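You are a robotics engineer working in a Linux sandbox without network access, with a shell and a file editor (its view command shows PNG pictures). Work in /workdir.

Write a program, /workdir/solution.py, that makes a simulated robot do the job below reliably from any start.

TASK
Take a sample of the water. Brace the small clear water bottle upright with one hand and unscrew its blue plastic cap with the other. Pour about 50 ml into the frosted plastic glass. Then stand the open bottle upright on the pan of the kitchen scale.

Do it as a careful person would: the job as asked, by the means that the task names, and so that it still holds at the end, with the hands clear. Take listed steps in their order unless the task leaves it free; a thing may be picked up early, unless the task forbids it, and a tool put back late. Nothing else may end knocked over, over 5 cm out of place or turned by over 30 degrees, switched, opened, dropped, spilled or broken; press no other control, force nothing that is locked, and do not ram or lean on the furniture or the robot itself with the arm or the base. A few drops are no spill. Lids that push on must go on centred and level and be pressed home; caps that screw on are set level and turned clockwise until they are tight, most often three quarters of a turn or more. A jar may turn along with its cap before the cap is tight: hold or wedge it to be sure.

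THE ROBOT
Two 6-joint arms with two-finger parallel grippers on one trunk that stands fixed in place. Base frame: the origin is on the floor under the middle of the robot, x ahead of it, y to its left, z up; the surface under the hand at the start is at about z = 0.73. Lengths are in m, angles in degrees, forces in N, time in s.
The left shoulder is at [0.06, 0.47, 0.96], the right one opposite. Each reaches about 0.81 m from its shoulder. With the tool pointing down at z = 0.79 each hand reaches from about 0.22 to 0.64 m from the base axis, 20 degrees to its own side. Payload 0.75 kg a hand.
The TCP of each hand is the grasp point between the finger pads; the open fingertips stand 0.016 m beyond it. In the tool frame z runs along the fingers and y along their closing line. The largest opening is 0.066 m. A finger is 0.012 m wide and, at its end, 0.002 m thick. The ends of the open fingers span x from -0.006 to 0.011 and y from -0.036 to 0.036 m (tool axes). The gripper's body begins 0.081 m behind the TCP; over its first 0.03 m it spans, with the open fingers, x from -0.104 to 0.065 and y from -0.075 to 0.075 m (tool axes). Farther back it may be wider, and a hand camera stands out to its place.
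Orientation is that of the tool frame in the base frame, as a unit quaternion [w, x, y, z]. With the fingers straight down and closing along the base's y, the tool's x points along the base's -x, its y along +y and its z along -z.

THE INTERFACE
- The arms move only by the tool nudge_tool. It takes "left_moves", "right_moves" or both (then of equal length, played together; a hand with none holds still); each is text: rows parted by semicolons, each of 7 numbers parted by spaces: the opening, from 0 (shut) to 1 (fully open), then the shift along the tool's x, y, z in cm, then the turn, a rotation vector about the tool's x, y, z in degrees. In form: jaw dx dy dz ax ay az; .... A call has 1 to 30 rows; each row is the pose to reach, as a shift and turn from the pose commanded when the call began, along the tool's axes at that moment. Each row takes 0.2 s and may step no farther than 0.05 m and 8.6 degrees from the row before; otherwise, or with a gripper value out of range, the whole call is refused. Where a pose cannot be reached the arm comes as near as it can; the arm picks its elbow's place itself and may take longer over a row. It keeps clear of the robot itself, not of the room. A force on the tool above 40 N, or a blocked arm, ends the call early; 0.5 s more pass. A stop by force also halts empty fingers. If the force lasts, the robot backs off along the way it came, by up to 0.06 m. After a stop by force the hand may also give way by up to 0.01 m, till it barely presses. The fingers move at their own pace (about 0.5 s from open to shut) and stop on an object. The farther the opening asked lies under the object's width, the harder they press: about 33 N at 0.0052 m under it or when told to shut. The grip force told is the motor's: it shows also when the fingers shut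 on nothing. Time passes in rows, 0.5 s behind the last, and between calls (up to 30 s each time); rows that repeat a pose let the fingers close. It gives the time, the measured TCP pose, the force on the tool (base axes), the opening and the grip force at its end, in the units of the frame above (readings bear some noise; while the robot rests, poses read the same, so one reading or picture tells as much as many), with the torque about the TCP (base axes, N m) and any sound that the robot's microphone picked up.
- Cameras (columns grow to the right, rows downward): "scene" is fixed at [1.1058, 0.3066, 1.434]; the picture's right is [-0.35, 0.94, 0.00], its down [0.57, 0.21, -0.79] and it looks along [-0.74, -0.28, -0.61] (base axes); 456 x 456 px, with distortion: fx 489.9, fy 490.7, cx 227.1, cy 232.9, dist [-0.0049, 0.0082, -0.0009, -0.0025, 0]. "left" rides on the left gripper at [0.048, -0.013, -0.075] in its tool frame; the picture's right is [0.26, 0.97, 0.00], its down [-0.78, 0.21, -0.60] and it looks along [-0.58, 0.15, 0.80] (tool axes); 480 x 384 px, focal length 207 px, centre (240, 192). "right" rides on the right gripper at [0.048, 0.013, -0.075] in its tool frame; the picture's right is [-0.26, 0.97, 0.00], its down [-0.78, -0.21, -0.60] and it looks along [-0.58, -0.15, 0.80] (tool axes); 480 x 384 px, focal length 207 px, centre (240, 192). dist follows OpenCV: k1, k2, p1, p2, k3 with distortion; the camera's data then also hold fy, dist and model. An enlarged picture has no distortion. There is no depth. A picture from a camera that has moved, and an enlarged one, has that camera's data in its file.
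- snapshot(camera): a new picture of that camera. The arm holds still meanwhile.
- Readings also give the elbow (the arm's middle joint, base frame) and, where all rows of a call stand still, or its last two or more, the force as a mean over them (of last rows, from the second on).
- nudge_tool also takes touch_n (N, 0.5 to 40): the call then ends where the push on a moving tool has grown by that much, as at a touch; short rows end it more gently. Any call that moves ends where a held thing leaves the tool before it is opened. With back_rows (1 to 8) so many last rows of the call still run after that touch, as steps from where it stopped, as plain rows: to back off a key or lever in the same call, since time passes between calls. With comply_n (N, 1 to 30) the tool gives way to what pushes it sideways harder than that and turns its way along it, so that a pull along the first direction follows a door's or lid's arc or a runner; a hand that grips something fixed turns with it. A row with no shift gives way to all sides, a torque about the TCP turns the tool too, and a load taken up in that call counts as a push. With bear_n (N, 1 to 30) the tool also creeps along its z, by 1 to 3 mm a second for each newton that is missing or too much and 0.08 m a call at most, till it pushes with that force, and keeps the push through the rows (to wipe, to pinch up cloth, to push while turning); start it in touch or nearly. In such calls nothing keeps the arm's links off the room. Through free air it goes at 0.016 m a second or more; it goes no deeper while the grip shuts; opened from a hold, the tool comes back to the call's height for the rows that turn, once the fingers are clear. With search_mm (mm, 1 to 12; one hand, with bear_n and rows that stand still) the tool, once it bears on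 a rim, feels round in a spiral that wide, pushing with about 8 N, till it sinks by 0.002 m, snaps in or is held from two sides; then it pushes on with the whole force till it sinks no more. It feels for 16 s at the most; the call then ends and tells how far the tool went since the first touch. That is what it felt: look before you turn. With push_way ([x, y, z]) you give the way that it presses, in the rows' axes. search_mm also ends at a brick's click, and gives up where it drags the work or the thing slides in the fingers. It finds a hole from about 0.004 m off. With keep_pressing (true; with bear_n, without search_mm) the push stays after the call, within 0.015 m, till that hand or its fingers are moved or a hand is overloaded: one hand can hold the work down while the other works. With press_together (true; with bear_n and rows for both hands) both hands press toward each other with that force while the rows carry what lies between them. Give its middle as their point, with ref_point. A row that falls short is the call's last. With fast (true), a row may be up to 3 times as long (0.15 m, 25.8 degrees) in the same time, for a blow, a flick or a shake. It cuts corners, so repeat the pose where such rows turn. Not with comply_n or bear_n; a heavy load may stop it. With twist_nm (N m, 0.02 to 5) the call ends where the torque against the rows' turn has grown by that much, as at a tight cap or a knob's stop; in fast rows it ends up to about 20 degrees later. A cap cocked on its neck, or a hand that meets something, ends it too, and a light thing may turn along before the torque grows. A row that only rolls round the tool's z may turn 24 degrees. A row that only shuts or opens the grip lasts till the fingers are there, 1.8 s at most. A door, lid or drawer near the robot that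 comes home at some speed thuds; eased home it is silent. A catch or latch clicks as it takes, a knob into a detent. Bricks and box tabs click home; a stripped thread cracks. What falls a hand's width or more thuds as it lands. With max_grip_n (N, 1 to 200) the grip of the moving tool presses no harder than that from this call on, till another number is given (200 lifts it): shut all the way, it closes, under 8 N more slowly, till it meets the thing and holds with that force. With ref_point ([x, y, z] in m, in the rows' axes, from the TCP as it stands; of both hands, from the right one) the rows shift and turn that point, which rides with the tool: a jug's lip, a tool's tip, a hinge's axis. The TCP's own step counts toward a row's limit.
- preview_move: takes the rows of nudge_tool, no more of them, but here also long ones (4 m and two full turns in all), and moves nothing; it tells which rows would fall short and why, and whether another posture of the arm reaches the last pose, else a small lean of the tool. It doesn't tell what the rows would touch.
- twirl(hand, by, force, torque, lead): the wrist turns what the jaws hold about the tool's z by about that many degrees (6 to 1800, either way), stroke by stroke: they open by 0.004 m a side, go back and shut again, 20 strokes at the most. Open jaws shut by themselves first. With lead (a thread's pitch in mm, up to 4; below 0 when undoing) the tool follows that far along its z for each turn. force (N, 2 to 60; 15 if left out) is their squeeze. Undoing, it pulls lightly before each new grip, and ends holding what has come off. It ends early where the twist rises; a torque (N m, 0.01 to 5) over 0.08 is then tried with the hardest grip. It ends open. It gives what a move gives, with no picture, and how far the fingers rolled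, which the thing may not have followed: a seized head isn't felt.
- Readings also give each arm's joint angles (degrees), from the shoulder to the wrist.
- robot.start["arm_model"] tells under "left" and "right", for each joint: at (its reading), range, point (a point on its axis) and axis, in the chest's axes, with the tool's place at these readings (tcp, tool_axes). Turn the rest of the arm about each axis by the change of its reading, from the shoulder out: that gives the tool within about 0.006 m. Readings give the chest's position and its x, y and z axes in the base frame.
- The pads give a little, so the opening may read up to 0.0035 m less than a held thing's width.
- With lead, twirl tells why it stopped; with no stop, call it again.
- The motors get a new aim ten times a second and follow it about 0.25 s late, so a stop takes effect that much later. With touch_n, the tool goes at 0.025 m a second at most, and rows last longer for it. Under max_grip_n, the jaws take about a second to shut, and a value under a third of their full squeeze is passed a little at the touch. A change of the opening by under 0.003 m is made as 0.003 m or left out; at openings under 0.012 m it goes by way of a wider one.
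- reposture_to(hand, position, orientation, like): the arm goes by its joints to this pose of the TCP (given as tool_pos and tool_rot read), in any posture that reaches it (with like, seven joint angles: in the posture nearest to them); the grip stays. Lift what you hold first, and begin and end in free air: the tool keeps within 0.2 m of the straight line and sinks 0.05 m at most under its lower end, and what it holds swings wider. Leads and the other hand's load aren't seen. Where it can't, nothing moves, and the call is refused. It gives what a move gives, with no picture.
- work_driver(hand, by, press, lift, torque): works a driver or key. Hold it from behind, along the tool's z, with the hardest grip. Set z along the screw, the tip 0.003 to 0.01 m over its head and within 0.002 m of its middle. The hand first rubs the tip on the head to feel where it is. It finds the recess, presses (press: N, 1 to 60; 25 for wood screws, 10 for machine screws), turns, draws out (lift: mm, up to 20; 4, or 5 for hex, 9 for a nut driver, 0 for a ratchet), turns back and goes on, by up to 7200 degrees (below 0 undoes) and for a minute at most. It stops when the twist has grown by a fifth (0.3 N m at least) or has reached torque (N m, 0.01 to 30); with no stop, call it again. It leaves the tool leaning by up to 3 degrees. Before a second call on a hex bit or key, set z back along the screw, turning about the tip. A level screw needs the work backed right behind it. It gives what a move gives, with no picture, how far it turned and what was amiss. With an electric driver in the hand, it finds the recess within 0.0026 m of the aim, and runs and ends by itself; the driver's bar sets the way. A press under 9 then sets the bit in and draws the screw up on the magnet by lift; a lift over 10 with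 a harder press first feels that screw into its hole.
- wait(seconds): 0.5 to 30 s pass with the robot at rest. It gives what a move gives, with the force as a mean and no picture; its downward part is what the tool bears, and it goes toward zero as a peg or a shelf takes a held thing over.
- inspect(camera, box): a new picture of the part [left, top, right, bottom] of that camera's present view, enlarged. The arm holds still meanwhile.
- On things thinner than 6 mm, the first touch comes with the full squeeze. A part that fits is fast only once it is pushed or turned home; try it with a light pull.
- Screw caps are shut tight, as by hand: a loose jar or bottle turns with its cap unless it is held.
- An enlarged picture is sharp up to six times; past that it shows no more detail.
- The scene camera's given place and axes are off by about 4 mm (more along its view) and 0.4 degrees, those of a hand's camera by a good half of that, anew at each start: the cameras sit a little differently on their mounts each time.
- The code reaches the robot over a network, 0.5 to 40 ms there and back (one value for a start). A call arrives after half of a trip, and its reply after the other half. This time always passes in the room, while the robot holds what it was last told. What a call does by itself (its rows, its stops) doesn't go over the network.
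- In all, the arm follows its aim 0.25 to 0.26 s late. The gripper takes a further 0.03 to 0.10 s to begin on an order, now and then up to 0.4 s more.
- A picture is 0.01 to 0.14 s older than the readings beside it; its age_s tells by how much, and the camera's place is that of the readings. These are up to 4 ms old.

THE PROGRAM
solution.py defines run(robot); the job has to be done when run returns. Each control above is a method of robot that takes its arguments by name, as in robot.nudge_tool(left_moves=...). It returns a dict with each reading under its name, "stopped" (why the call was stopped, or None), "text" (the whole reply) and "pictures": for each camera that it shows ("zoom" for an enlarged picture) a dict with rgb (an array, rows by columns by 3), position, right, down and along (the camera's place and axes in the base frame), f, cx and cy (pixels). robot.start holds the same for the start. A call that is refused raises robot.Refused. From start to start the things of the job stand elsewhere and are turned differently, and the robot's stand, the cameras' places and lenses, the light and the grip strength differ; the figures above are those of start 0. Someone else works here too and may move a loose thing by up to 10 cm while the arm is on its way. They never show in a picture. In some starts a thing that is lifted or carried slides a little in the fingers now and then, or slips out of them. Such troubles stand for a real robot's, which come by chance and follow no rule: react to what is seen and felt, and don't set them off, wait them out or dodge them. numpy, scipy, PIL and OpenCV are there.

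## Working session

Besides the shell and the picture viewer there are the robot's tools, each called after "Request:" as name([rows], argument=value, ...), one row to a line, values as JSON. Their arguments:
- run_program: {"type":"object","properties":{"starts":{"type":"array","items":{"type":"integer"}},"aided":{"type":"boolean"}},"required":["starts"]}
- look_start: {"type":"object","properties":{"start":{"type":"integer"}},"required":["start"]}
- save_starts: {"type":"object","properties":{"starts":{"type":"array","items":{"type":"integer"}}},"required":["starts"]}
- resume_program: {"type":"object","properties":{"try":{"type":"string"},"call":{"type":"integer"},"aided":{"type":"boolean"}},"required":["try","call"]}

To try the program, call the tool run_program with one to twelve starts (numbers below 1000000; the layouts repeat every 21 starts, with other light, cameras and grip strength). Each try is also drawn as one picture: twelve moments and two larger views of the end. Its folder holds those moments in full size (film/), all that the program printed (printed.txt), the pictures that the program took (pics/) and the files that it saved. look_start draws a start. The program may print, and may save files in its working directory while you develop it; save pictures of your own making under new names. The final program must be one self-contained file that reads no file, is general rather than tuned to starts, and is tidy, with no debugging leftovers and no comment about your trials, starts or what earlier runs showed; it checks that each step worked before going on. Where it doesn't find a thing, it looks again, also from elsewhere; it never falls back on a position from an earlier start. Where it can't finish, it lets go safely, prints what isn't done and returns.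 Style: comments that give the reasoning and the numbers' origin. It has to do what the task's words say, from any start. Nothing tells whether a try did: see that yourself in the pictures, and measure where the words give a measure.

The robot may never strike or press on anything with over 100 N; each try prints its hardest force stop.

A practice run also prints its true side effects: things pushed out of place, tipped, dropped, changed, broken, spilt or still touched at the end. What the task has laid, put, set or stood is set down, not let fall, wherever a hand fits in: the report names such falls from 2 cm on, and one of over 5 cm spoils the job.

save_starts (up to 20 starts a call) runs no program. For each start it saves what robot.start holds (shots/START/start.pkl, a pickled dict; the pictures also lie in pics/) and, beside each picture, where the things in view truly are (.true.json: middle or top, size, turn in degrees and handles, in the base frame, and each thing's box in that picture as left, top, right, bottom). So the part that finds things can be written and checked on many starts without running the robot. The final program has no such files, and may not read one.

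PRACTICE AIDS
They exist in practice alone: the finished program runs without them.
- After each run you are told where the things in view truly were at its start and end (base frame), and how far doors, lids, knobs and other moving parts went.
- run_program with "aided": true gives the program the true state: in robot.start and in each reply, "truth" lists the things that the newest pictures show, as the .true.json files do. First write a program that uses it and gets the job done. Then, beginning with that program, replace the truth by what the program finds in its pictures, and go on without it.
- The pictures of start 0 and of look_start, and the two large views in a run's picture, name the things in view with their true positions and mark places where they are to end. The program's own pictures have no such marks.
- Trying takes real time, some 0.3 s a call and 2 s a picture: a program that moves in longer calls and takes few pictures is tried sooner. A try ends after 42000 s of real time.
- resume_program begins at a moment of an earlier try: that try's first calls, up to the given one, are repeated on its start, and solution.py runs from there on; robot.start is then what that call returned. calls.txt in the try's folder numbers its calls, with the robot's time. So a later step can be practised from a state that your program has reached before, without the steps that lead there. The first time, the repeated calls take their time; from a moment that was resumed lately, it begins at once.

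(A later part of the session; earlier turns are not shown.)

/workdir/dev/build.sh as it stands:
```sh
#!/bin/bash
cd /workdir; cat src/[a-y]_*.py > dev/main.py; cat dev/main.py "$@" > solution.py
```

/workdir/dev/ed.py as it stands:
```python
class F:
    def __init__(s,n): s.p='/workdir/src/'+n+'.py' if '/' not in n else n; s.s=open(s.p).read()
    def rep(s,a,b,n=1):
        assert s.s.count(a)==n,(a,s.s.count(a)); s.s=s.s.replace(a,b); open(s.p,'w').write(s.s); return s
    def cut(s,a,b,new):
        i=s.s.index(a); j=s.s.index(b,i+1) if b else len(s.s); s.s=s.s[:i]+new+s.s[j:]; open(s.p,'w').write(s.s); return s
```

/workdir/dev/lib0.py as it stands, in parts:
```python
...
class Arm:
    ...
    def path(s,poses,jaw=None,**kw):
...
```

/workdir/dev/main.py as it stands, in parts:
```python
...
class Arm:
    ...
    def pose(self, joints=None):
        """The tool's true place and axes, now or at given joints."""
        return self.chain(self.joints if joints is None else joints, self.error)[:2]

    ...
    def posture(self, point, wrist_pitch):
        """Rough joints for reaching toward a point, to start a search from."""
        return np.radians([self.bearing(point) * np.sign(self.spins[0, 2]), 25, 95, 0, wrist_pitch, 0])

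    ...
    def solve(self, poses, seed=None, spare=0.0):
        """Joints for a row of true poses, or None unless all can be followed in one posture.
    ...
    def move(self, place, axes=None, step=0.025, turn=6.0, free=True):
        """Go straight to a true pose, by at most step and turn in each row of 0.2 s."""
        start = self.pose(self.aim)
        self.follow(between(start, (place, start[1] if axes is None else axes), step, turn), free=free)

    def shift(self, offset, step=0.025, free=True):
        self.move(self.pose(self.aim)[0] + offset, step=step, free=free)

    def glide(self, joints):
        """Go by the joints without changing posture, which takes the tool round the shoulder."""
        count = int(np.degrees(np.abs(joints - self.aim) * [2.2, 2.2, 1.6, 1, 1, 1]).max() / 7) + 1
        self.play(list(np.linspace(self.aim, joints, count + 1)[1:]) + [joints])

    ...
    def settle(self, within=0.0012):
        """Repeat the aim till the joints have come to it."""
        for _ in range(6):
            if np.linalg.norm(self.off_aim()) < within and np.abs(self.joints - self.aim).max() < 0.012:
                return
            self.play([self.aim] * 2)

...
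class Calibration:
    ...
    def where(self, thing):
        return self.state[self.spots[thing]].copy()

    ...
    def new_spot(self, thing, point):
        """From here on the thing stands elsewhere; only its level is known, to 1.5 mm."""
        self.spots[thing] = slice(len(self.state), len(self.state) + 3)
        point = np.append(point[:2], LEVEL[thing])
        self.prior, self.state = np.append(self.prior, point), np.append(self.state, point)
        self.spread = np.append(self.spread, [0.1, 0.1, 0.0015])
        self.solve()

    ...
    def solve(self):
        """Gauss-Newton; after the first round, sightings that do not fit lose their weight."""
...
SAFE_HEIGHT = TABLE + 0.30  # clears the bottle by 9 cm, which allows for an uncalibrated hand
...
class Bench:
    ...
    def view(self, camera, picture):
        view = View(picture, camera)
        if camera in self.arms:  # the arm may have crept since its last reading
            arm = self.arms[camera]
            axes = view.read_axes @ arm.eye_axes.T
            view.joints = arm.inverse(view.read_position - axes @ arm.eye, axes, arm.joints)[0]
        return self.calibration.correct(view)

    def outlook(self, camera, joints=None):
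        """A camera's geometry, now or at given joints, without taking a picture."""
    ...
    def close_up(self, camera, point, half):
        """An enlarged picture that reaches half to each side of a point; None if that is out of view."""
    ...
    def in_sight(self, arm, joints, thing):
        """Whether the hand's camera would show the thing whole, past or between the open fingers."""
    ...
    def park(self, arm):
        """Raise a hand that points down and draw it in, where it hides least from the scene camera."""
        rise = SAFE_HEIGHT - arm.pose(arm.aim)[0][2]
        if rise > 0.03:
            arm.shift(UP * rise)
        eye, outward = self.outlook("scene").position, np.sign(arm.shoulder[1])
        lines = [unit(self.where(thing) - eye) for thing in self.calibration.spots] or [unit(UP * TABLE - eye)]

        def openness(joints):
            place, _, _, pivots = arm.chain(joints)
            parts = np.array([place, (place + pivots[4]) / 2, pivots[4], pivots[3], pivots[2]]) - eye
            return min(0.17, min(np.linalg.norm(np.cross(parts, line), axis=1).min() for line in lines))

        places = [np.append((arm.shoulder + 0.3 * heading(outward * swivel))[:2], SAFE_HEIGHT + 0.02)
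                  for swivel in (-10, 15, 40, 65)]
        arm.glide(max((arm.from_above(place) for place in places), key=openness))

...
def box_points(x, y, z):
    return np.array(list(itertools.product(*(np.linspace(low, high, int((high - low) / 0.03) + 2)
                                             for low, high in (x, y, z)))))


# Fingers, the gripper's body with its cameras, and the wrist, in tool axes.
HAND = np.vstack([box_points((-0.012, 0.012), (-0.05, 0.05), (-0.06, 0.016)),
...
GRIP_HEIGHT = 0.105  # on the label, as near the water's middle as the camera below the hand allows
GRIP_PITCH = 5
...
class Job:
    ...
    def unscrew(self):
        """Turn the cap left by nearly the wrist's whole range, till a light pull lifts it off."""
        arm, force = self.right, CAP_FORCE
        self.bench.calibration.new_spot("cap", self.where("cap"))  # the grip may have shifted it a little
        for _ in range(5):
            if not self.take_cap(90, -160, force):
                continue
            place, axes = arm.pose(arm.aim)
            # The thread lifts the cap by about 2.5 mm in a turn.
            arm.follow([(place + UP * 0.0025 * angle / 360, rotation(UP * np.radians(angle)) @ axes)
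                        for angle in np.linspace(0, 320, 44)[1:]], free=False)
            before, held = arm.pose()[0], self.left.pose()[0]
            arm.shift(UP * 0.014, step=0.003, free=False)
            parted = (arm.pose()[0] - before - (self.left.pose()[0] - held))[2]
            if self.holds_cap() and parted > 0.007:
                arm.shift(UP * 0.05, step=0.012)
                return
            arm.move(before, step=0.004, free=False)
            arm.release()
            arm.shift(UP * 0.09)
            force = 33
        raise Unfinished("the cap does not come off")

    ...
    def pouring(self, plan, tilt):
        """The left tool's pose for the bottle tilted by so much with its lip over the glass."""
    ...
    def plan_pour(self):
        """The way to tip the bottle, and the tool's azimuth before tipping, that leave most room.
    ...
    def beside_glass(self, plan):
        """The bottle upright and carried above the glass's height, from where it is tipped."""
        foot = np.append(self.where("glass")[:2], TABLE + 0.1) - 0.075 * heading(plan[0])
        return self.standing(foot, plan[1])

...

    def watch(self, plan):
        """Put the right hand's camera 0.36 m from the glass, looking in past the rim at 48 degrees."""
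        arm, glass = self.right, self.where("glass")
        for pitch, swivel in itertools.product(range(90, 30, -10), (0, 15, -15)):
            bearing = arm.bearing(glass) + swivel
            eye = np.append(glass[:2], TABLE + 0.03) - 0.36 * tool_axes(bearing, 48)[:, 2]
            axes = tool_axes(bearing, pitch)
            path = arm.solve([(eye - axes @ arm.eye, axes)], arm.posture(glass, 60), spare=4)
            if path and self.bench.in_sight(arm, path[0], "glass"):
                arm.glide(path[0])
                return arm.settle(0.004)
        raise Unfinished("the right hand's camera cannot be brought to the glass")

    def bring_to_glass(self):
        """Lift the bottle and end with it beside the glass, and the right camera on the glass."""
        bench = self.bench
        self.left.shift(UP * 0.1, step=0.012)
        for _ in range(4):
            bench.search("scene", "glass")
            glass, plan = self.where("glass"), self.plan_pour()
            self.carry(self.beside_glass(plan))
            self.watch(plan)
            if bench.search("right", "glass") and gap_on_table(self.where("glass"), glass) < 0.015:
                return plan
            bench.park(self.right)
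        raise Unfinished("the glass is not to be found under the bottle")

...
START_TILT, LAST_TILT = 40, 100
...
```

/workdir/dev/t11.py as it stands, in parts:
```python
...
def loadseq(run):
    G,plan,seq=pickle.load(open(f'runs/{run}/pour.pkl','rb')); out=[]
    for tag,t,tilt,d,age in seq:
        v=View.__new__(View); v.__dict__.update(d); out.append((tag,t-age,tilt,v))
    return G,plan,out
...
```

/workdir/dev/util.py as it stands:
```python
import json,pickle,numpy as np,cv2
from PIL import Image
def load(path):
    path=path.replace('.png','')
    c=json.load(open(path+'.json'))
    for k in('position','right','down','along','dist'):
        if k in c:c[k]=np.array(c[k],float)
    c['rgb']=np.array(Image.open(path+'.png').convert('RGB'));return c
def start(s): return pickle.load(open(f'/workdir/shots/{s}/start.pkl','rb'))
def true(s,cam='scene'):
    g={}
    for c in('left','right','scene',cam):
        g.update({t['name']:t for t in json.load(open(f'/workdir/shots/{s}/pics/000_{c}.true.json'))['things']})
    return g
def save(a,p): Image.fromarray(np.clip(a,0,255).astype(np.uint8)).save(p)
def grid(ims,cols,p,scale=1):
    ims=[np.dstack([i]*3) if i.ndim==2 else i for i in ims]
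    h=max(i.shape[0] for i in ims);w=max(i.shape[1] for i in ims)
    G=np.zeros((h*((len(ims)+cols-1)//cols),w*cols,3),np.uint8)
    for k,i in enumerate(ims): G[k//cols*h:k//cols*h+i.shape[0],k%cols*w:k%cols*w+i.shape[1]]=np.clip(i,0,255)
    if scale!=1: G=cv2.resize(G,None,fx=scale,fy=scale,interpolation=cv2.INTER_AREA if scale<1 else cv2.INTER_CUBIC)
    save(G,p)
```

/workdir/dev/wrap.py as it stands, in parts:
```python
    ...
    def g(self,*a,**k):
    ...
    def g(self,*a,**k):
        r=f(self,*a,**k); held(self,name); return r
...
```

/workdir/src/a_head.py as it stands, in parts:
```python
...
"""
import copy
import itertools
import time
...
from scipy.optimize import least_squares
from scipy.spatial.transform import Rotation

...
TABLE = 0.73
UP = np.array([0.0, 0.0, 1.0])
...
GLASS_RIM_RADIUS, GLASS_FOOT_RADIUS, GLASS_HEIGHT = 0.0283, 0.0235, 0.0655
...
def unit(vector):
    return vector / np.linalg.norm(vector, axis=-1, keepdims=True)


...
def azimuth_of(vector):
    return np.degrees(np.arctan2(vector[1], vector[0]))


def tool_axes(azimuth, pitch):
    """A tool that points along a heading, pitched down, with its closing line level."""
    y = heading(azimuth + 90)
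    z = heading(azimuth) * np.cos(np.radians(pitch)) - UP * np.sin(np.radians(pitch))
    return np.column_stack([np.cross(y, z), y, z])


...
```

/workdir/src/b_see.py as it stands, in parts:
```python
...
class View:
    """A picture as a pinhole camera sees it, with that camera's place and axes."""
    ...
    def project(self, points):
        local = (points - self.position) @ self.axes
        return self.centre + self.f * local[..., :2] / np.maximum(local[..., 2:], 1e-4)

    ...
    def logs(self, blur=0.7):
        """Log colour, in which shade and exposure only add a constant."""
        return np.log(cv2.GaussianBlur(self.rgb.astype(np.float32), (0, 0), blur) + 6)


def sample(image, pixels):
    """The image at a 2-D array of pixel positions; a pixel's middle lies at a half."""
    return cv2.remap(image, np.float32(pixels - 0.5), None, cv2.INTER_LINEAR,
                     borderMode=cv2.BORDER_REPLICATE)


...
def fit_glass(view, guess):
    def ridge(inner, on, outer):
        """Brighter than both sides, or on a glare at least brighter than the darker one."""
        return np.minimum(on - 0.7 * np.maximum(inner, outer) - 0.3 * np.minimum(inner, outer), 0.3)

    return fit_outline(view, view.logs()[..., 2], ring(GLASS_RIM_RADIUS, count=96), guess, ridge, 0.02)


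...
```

View /workdir/dev/v.png

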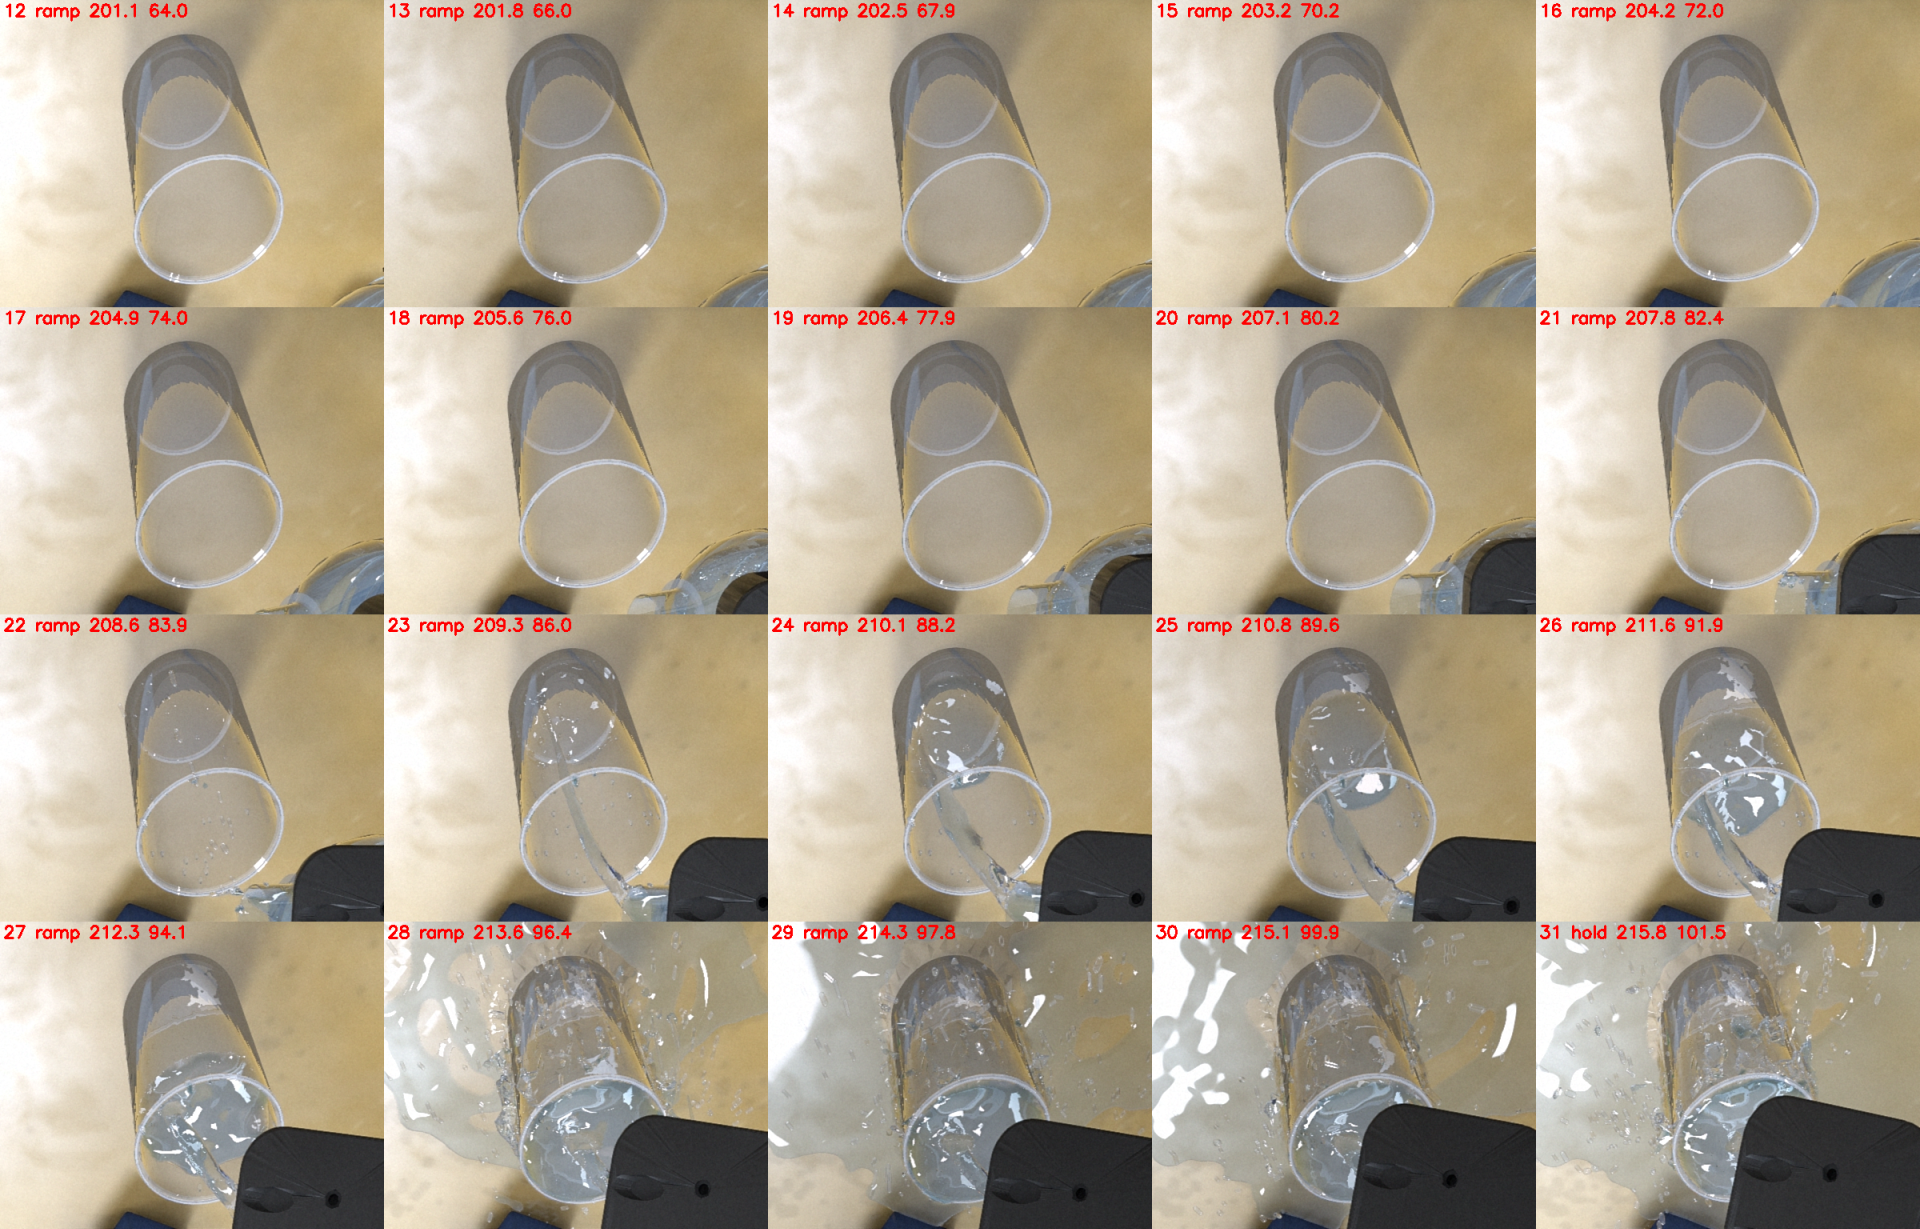

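```bash
cd /workdir; cat > /tmp/a.py <<'E'
import sys; sys.path.insert(0,'dev')
from util import *; from t11 import *
for s in range(40):
    p=start(s)['pictures']['scene']; g=np.array(true(s)['frosted plastic glass']['centre']); d=np.array(p['position'])-g
    print(s,'az %.0f el %.0f d %.2f f %.0f mm/px %.2f'%(azimuth_of(d),np.degrees(np.arctan2(d[2],np.hypot(*d[:2]))),np.linalg.norm(d),p['f'],np.linalg.norm(d)/p['f']/6*1000),end=' | ' if s%3<2 else '\n')
ims=[]
for r in('016_start8','016_start0'):
    G,plan,seq=loadseq(r); ims+=[seq[-1][3].rgb,seq[-2][3].rgb]
grid(ims,4,'dev/v.png')
E
python /tmp/a.py; ls runs/011_start8 runs/010_start8
```

```text
0 az 4 el 48 d 0.90 f 490 mm/px 0.31 | 1 az -46 el 39 d 1.30 f 351 mm/px 0.62 | 2 az 41 el 49 d 0.88 f 558 mm/px 0.26
3 az -83 el 34 d 1.44 f 514 mm/px 0.47 | 4 az 47 el 61 d 0.86 f 516 mm/px 0.28 | 5 az 21 el 54 d 0.94 f 467 mm/px 0.33
6 az -71 el 42 d 1.40 f 610 mm/px 0.38 | 7 az -94 el 40 d 0.93 f 516 mm/px 0.30 | 8 az 31 el 54 d 0.87 f 460 mm/px 0.31
9 az -62 el 37 d 0.99 f 515 mm/px 0.32 | 10 az -40 el 50 d 1.02 f 476 mm/px 0.36 | 11 az 53 el 51 d 0.85 f 564 mm/px 0.25
12 az -84 el 53 d 1.74 f 610 mm/px 0.48 | 13 az 55 el 65 d 0.91 f 508 mm/px 0.30 | 14 az -45 el 58 d 1.00 f 550 mm/px 0.30
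15 az 33 el 56 d 1.72 f 610 mm/px 0.47 | 16 az 39 el 65 d 0.94 f 504 mm/px 0.31 | 17 az 37 el 62 d 1.25 f 610 mm/px 0.34
18 az 35 el 58 d 0.92 f 481 mm/px 0.32 | 19 az 64 el 42 d 0.88 f 482 mm/px 0.30 | 20 az 99 el 45 d 1.22 f 610 mm/px 0.33
21 az 75 el 73 d 0.91 f 480 mm/px 0.32 | 22 az -59 el 37 d 1.38 f 348 mm/px 0.66 | 23 az 13 el 47 d 0.91 f 480 mm/px 0.31
24 az 55 el 54 d 0.87 f 479 mm/px 0.30 | 25 az 9 el 60 d 0.90 f 456 mm/px 0.33 | 26 az -100 el 34 d 1.43 f 458 mm/px 0.52
27 az -42 el 50 d 1.01 f 492 mm/px 0.34 | 28 az 73 el 47 d 1.32 f 610 mm/px 0.36 | 29 az 30 el 61 d 0.89 f 446 mm/px 0.33
30 az 75 el 47 d 0.88 f 482 mm/px 0.30 | 31 az -58 el 42 d 1.02 f 501 mm/px 0.34 | 32 az -75 el 41 d 1.03 f 490 mm/px 0.35
33 az -12 el 56 d 0.99 f 446 mm/px 0.37 | 34 az 32 el 55 d 1.25 f 610 mm/px 0.34 | 35 az 24 el 55 d 0.96 f 470 mm/px 0.34
36 az -13 el 48 d 1.14 f 410 mm/px 0.46 | 37 az -66 el 44 d 1.07 f 447 mm/px 0.40 | 38 az 31 el 49 d 1.61 f 610 mm/px 0.44
39 az -88 el 41 d 1.04 f 447 mm/px 0.39 | runs/010_start8:
calls.txt
film
film.png
lag.txt
pics
printed.txt
solution.py

runs/011_start8:
calls.txt
film
film.png
lag.txt
pics
printed.txt
solution.py
```

View /workdir/dev/v.png

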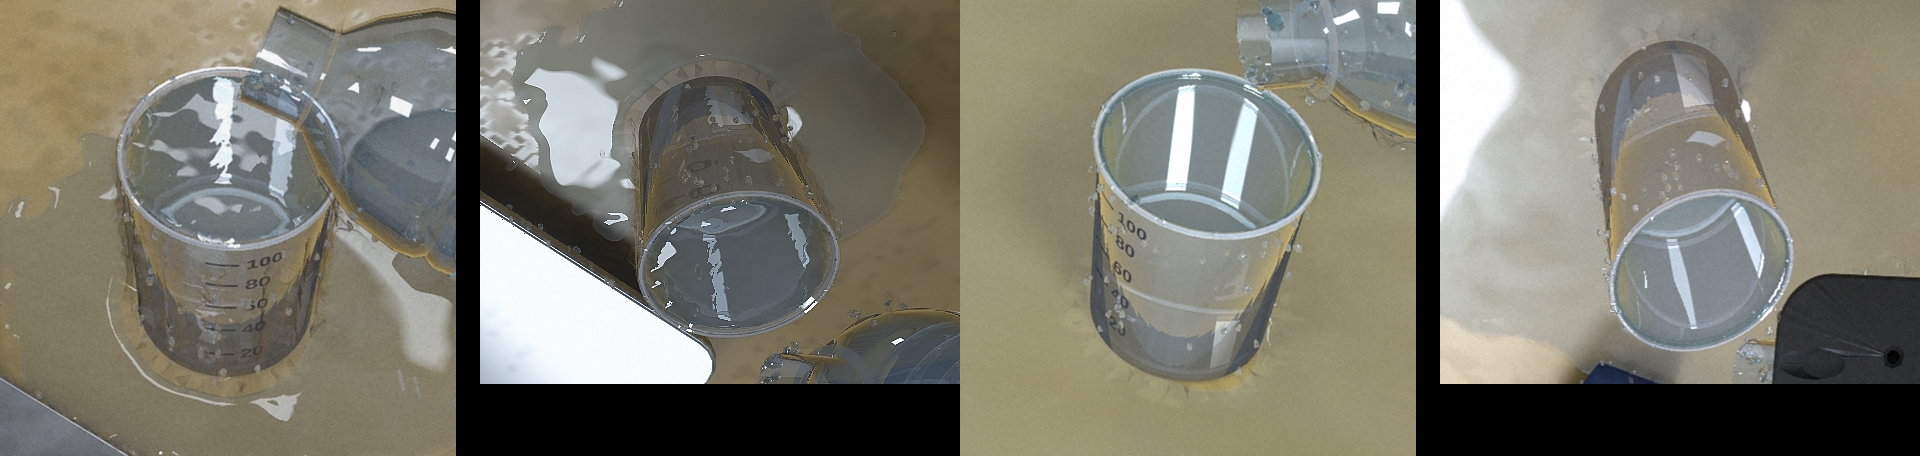

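```bash
cd /workdir; cat > dev/t12.py <<'E'
import sys; sys.path.insert(0,'dev')
from util import *; from t11 import *
def wall(view,rim):
    hs=np.arange(0.002,0.062,0.0005); far=azimuth_of(rim-view.position)
    an=np.radians(far+np.linspace(-70,70,71)); r=GLASS_FOOT_RADIUS+(GLASS_RIM_RADIUS-GLASS_FOOT_RADIUS)*hs/GLASS_HEIGHT-.0007
    return rim+np.stack(np.broadcast_arrays(r[:,None]*np.cos(an),r[:,None]*np.sin(an),(hs-GLASS_HEIGHT)[:,None]),-1),hs
rows=[]
for run,a in(('016_start8',18),('016_start0',19)):
    G,plan,seq=loadseq(run); ref=seq[0][3]; rim,sc=fit_glass(ref,G); print(rim-G,sc)
    P,hs=wall(ref,rim); L0=sample(ref.logs(1),ref.project(P)); A=[];B=[];C=[]
    for tag,t,tilt,v in seq[a:a+12]:
        L=sample(v.logs(1),v.project(P)); d=L-L0
        A.append(np.exp(L)[::-1]); B.append((128+(d[...,2]-d[...,0])*400)[::-1]); C.append((128+d.mean(-1)*200)[::-1])
    rows+=A+B+C
grid(rows,12,'dev/v.png',2)
E
python dev/t12.py
```

```text
[ 0.00129316  0.00402965 -0.00361743] 0.875
[ 0.00168223  0.00424586 -0.00312626] 1.0
```

View /workdir/dev/v.png

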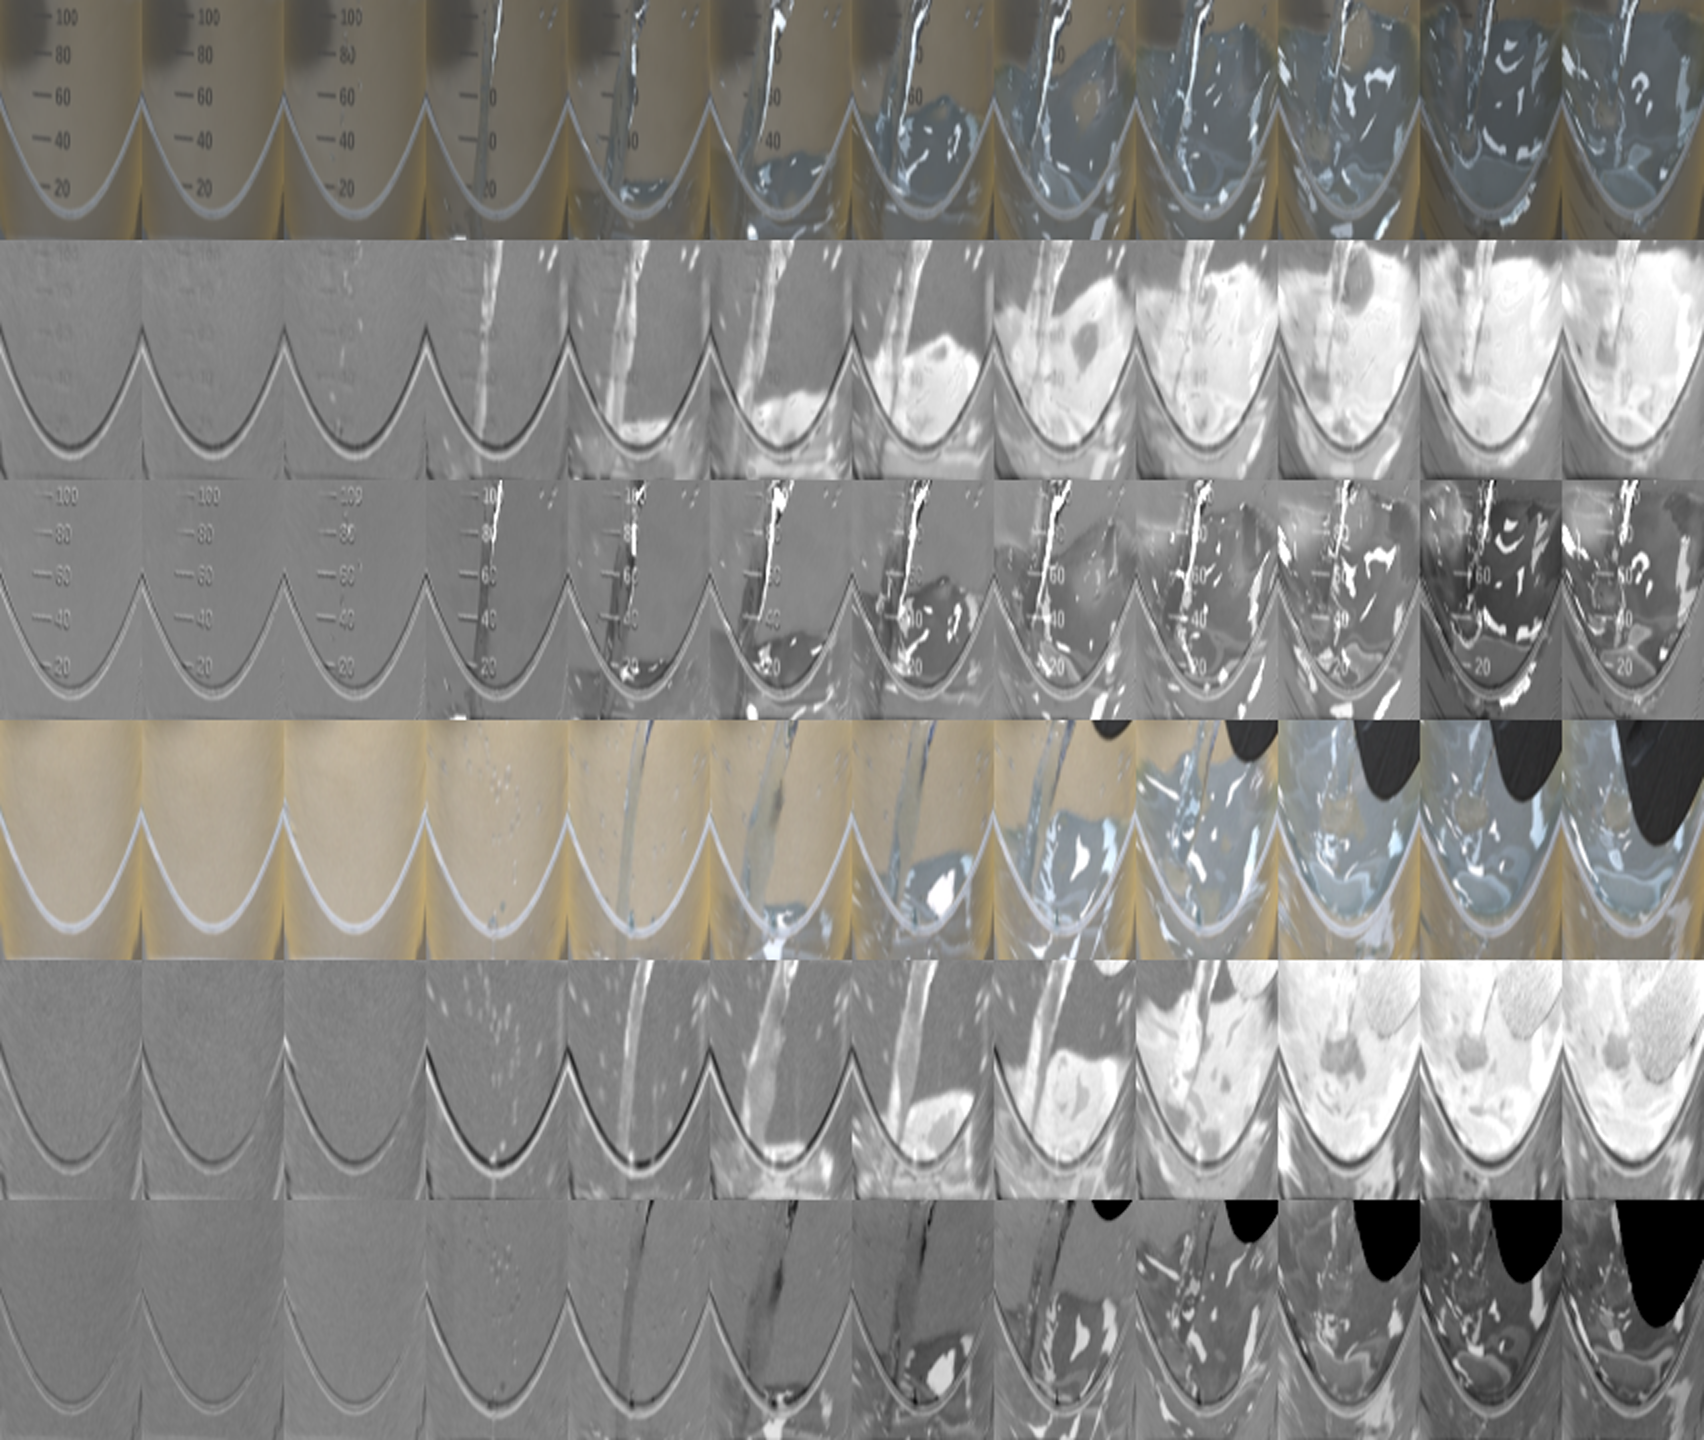

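```bash
cd /workdir; cat > /tmp/a.py <<'E'
import sys; sys.path.insert(0,'dev')
from util import *; from main import *
ims=[]
for s in (0,2,10,18):
    st=start(s); v=View(st['pictures']['scene']); im=cv2.resize(np.uint8(255*(v.rgb/255)**.55),None,fx=3,fy=3,interpolation=cv2.INTER_CUBIC)
    w,x,y,z=st['left_tool_rot']; R=Rotation.from_quat([x,y,z,w]).as_matrix(); p=np.array(st['left_tool_pos'])
    for b,c in ((((-0.104,0.065),(-0.075,0.075),(-0.111,-0.081)),(255,0,0)),(((-0.104,0.065),(-0.025,0.025),(-0.111,-0.081)),(0,255,0))):
        C=np.array(list(itertools.product(*b))); px=v.project(p+C@R.T)*3
        for i in range(8):
            for j in range(i):
                if bin(i^j).count('1')==1: cv2.line(im,tuple(px[i].astype(int)),tuple(px[j].astype(int)),c,1)
    c=(v.project(p+R@[0,0,-.08])*3).astype(int); x0=np.clip(c[0]-330,0,im.shape[1]-660); y0=np.clip(c[1]-330,0,im.shape[0]-660)
    ims.append(im[y0:y0+660,x0:x0+660])
grid(ims,4,'dev/v.png',.75)
E
python /tmp/a.py
```

```text
(no output)
```

View /workdir/dev/v.png

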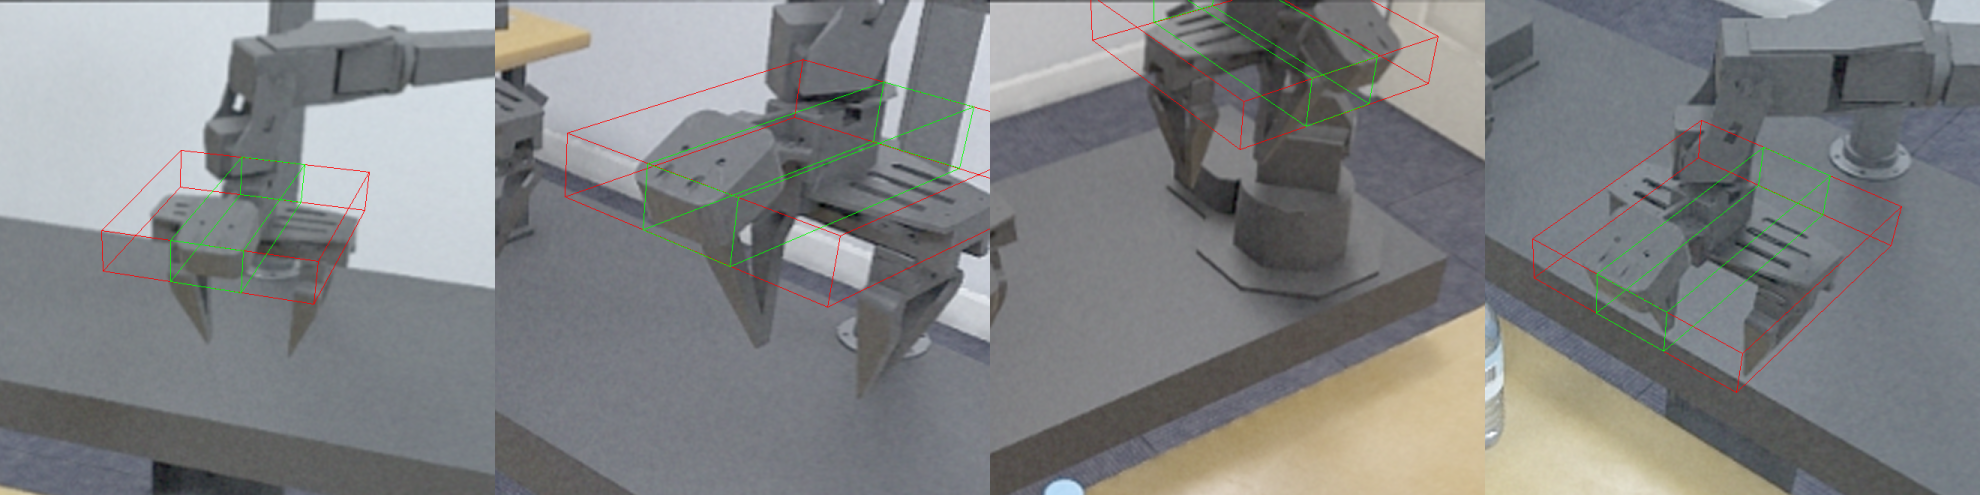

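```bash
cd /workdir; cat > src/f_water.py <<'E'
# ---------------------------------------------------------------------------------- the water

# The glass's printed marks and its floor: ml, and height above its foot.
MARK_ML, MARK_HEIGHT = (0, 20, 40, 60, 80, 100), (0.002, 0.0148, 0.0266, 0.0377, 0.0481, 0.0579)


class GlassLost(Interrupted):
    """The glass is no longer where the gauge has it."""


class Gauge:
    """Reads the water on the glass's far wall, which the right camera sees through the opening.

    Water turns whatever is behind it bluer, by 0.2 to 0.3 in log colour, while shade and exposure
    leave the ratio of blue to red alone. So each picture is compared with one of the dry glass.
    """

    HEIGHTS = np.arange(0.002, 0.054, 0.0005)

    def __init__(self, bench):
        self.bench, self.rim = bench, bench.where("glass")
        eye = bench.outlook("right").position - self.rim
        heights, angles = self.HEIGHTS[:, None], np.radians(azimuth_of(-eye) + np.arange(-56, 57, 2))
        radius = np.interp(heights, (0, GLASS_HEIGHT), (GLASS_FOOT_RADIUS, GLASS_RIM_RADIUS)) - 0.0007
        self.wall = np.stack(np.broadcast_arrays(
            radius * np.cos(angles), radius * np.sin(angles), heights - GLASS_HEIGHT), axis=-1)
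        at_rim = self.wall + (eye - self.wall) * self.wall[..., 2:] / (self.wall[..., 2:] - eye[2])
        self.open = np.linalg.norm(at_rim, axis=-1) < GLASS_RIM_RADIUS - 0.002
        self.rows = self.open.sum(axis=1) >= 12
        self.look()
        self.dry = collections.deque([self.blueness], maxlen=4)

    def look(self):
        view = self.bench.close_up("right", self.rim - UP * 0.02, 0.055)
        self.time = self.bench.now - view.age
        rim, share = fit_glass(view, self.rim)
        if share < 0.45:
            raise GlassLost("the glass has moved or is hidden")
        logs = sample(view.logs(1.0), view.project(rim + self.wall))
        self.rim, self.blueness = rim, logs[..., 2] - logs[..., 0]

    def read(self):
        """The ml in the glass, and whether a stream runs into it."""
        self.look()
        wet = ((np.abs(self.blueness - self.dry[0]) > 0.07) & self.open)[self.rows].sum(axis=1)
        # The stream wets up to a third of a row; the waves' middle is where 60% of it are wet.
        top = np.argmax(np.cumsum(np.append(0, wet / self.open[self.rows].sum(axis=1) - 0.6)))
        volume = np.interp(self.HEIGHTS[self.rows][top - 1], MARK_HEIGHT, MARK_ML) if top else 0.0
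        return volume, top + 10 >= len(wet) or np.percentile(wet[top + 8:], 30) >= 3


E
cat > /tmp/e.py <<'E'
import sys; sys.path.insert(0,'dev')
from ed import F
F('a_head').rep("import copy\n","import collections\nimport copy\n")
f=F('e_bench')
f.cut("# Fingers, the gripper's body",None,'''# Fingers, their rail with the camera, the bracket that stands out opposite, and the wrist, in tool axes.
HAND = np.vstack([box_points((-0.012, 0.012), (-0.05, 0.05), (-0.06, 0.016)),
                  box_points((-0.04, 0.065), (-0.075, 0.075), (-0.111, -0.081)),
                  box_points((-0.104, -0.04), (-0.03, 0.03), (-0.135, -0.081)),
                  box_points((-0.045, 0.045), (-0.045, 0.045), (-0.24, -0.13))])


''')
f.rep("""        rise = SAFE_HEIGHT - arm.pose(arm.aim)[0][2]
        if rise > 0.03:
            arm.shift(UP * rise)
""","""        place, axes = arm.pose(arm.aim)
        raised = np.append(place[:2], SAFE_HEIGHT)
        if place[2] < SAFE_HEIGHT - 0.03 and arm.solve([(raised, axes)]):
            arm.move(raised)
""")
f=F('g_job')
f.cut("    def watch(self","    def bring_to_glass",'''    def lookout(self, plan):
        """Joints that put the right camera 0.36 m from the glass, with a clear view past the left hand.

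        From 53 degrees above, the opening shows the far wall right down to the floor.
        """
        arm, best = self.right, (None, -np.inf)
        middle = np.append(self.where("glass")[:2], TABLE + 0.03)
        poses = [self.beside_glass(plan)] + [self.pouring(plan, tilt) for tilt in (START_TILT, 60, 80, 90)]
        left = np.vstack([place + HAND @ axes.T for place, axes in poses])
        for swivel, pitch in itertools.product(range(-20, 61, 10), range(90, 30, -10)):
            bearing = arm.bearing(middle) + swivel
            sight, axes = tool_axes(bearing, 53)[:, 2], tool_axes(bearing, pitch)
            place = middle - 0.36 * sight - axes @ arm.eye
            view = np.linalg.norm(np.cross(left - middle, sight), axis=1).min()
            apart = cKDTree(left).query(place + HAND @ axes.T)[0].min()
            worth = min(view, 0.045) + min(apart, 0.06) - 0.0001 * (abs(swivel) + 0.2 * (90 - pitch))
            if worth > best[1] and view > 0.022 and apart > 0.035:
                path = arm.solve([(place, axes)], arm.posture(middle, 60), spare=4)
                if path and self.bench.in_sight(arm, path[0], "glass"):
                    best = (path[0], worth)
        return best

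''')
f.rep("""            self.watch(plan)
""","""            self.right.glide(self.lookout(plan)[0])
            self.right.settle(0.004)
""")
F('a_head').rep("from scipy.spatial.transform","from scipy.spatial import cKDTree\nfrom scipy.spatial.transform")
E
python /tmp/e.py; dev/build.sh dev/wrap.py dev/pour0.py
cat > dev/t13.py <<'E'
import sys; sys.path.insert(0,'dev')
from util import *; from main import *; from t8 import tr
np.set_printoptions(suppress=True,precision=3,linewidth=200)
class R: pass
def job(s):
    r=R(); r.start=start(s); j=Job(r)
    for k,p in tr(true(s)).items(): j.bench.calibration.new_spot(k,p)
    ax=tool_axes(0,GRIP_PITCH); j.foot=np.array([-.005,0,-GRIP_HEIGHT])@ax; j.axis=UP@ax
    return j
if __name__=='__main__':
  for s in range(21):
    j=job(s); t=time.time()
    try: plan=j.plan_pour()
    except Unfinished as e: print(s,e); continue
    q,w=j.lookout(plan); g=j.where('glass')
    if q is None: print(s,g[:2],np.round(plan),'NO LOOKOUT'); continue
    p,ax=j.right.pose(q); eye=p+ax@j.right.eye; mid=np.append(g[:2],TABLE+.03)
    poses=[j.pouring(plan,t) for t in(80,90,97)]
    print(s,g[:2],np.round(plan),'fw',round(plan[0]-plan[1]+90),'worth %.3f'%w,'view az %.0f'%azimuth_of(g-eye),'bearing %.0f'%j.right.bearing(g),np.degrees(q).round(),'los',np.array([np.linalg.norm(np.cross(a+HAND@b.T-mid,unit(mid-eye)),axis=1).min() for a,b in poses]),'%.1fs'%(time.time()-t))
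E
python dev/t13.py
```

```text
0 [0.501 0.269] [-72. -27.] NO LOOKOUT
1 [0.492 0.242] [-27.  18.] NO LOOKOUT
2 [0.393 0.204] [-74. -29.] fw 45 worth 0.104 view az 74 bearing 64 [ 59.  42.  40.   5.  78. -15.] los [0.057 0.048 0.042] 0.1s
3 [0.376 0.169] [-135.  -70.] fw 25 worth 0.105 view az 64 bearing 64 [62. 43. 41. -0. 96. -1.] los [0.063 0.077 0.086] 0.1s
4 [0.452 0.172] [-60. -15.] fw 45 worth 0.101 view az 89 bearing 59 [ 44.  45.  36.  29.  70. -48.] los [0.058 0.049 0.043] 0.1s
5 [0.394 0.16 ] [-78. -33.] fw 45 worth 0.104 view az 72 bearing 62 [ 58.  44.  39.  -0.  97. -14.] los [0.06  0.05  0.044] 0.1s
6 [0.387 0.165] [-78. -33.] fw 45 worth 0.104 view az 73 bearing 63 [ 59.  46.  36.  -0.  99. -14.] los [0.06  0.051 0.045] 0.1s
7 [0.357 0.   ] [-103.  -48.] fw 35 worth 0.105 view az 58 bearing 58 [56.  7. 98. -0. 75. -2.] los [0.066 0.06  0.053] 0.1s
8 [0.464 0.132] [-75. -30.] fw 45 worth 0.103 view az 76 bearing 56 [ 48.  47.  32.   5.  92. -27.] los [0.061 0.052 0.045] 0.1s
9 [0.348 0.144] [-96. -51.] fw 45 worth 0.105 view az 65 bearing 65 [64. 32. 60.  0. 88. -1.] los [0.068 0.06  0.053] 0.1s
10 [0.353 0.18 ] [-92. -47.] fw 45 worth 0.105 view az 66 bearing 66 [65. 42. 42.  0. 96. -1.] los [0.066 0.057 0.051] 0.1s
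11 [0.441 0.177] [-61. -16.] fw 45 worth 0.101 view az 90 bearing 60 [ 45.  45.  37.  29.  70. -48.] los [0.06  0.051 0.044] 0.1s
12 [0.362 0.029] [-91. -46.] fw 45 worth 0.105 view az 59 bearing 59 [57. 12. 91. -0. 77. -2.] los [0.059 0.05  0.044] 0.1s
13 [0.419 0.054] [-72. -27.] fw 45 worth 0.103 view az 76 bearing 56 [ 47.  27.  69.  -0.  84. -28.] los [0.057 0.049 0.042] 0.1s
14 [0.36  0.031] [-91. -46.] fw 45 worth 0.105 view az 59 bearing 59 [57. 13. 90. -0. 77. -2.] los [0.059 0.05  0.044] 0.1s
15 [0.326 0.076] [-103.  -58.] fw 45 worth 0.105 view az 64 bearing 64 [62. 17. 84. -0. 79. -2.] los [0.07  0.065 0.057] 0.1s
16 [0.365 0.202] [-88. -43.] fw 45 worth 0.105 view az 66 bearing 66 [64. 44. 37.  0. 89. -1.] los [0.063 0.054 0.048] 0.1s
17 [0.455 0.156] [-73. -28.] fw 45 worth 0.103 view az 78 bearing 58 [ 49.  45.  35.  10.  83. -29.] los [0.061 0.052 0.045] 0.1s
18 [0.395 0.131] [-80. -35.] fw 45 worth 0.104 view az 71 bearing 61 [ 56.  36.  52.  -0.  91. -15.] los [0.061 0.052 0.045] 0.1s
19 [ 0.452 -0.067] [-109.  -44.] fw 25 worth 0.105 view az 46 bearing 46 [44.  9. 96.  0. 75. -2.] los [0.059 0.054 0.049] 0.1s
20 [0.462 0.113] [-77. -32.] fw 45 worth 0.103 view az 75 bearing 55 [ 48.  48.  31.  -0. 101. -27.] los [0.062 0.052 0.046] 0.1s
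```

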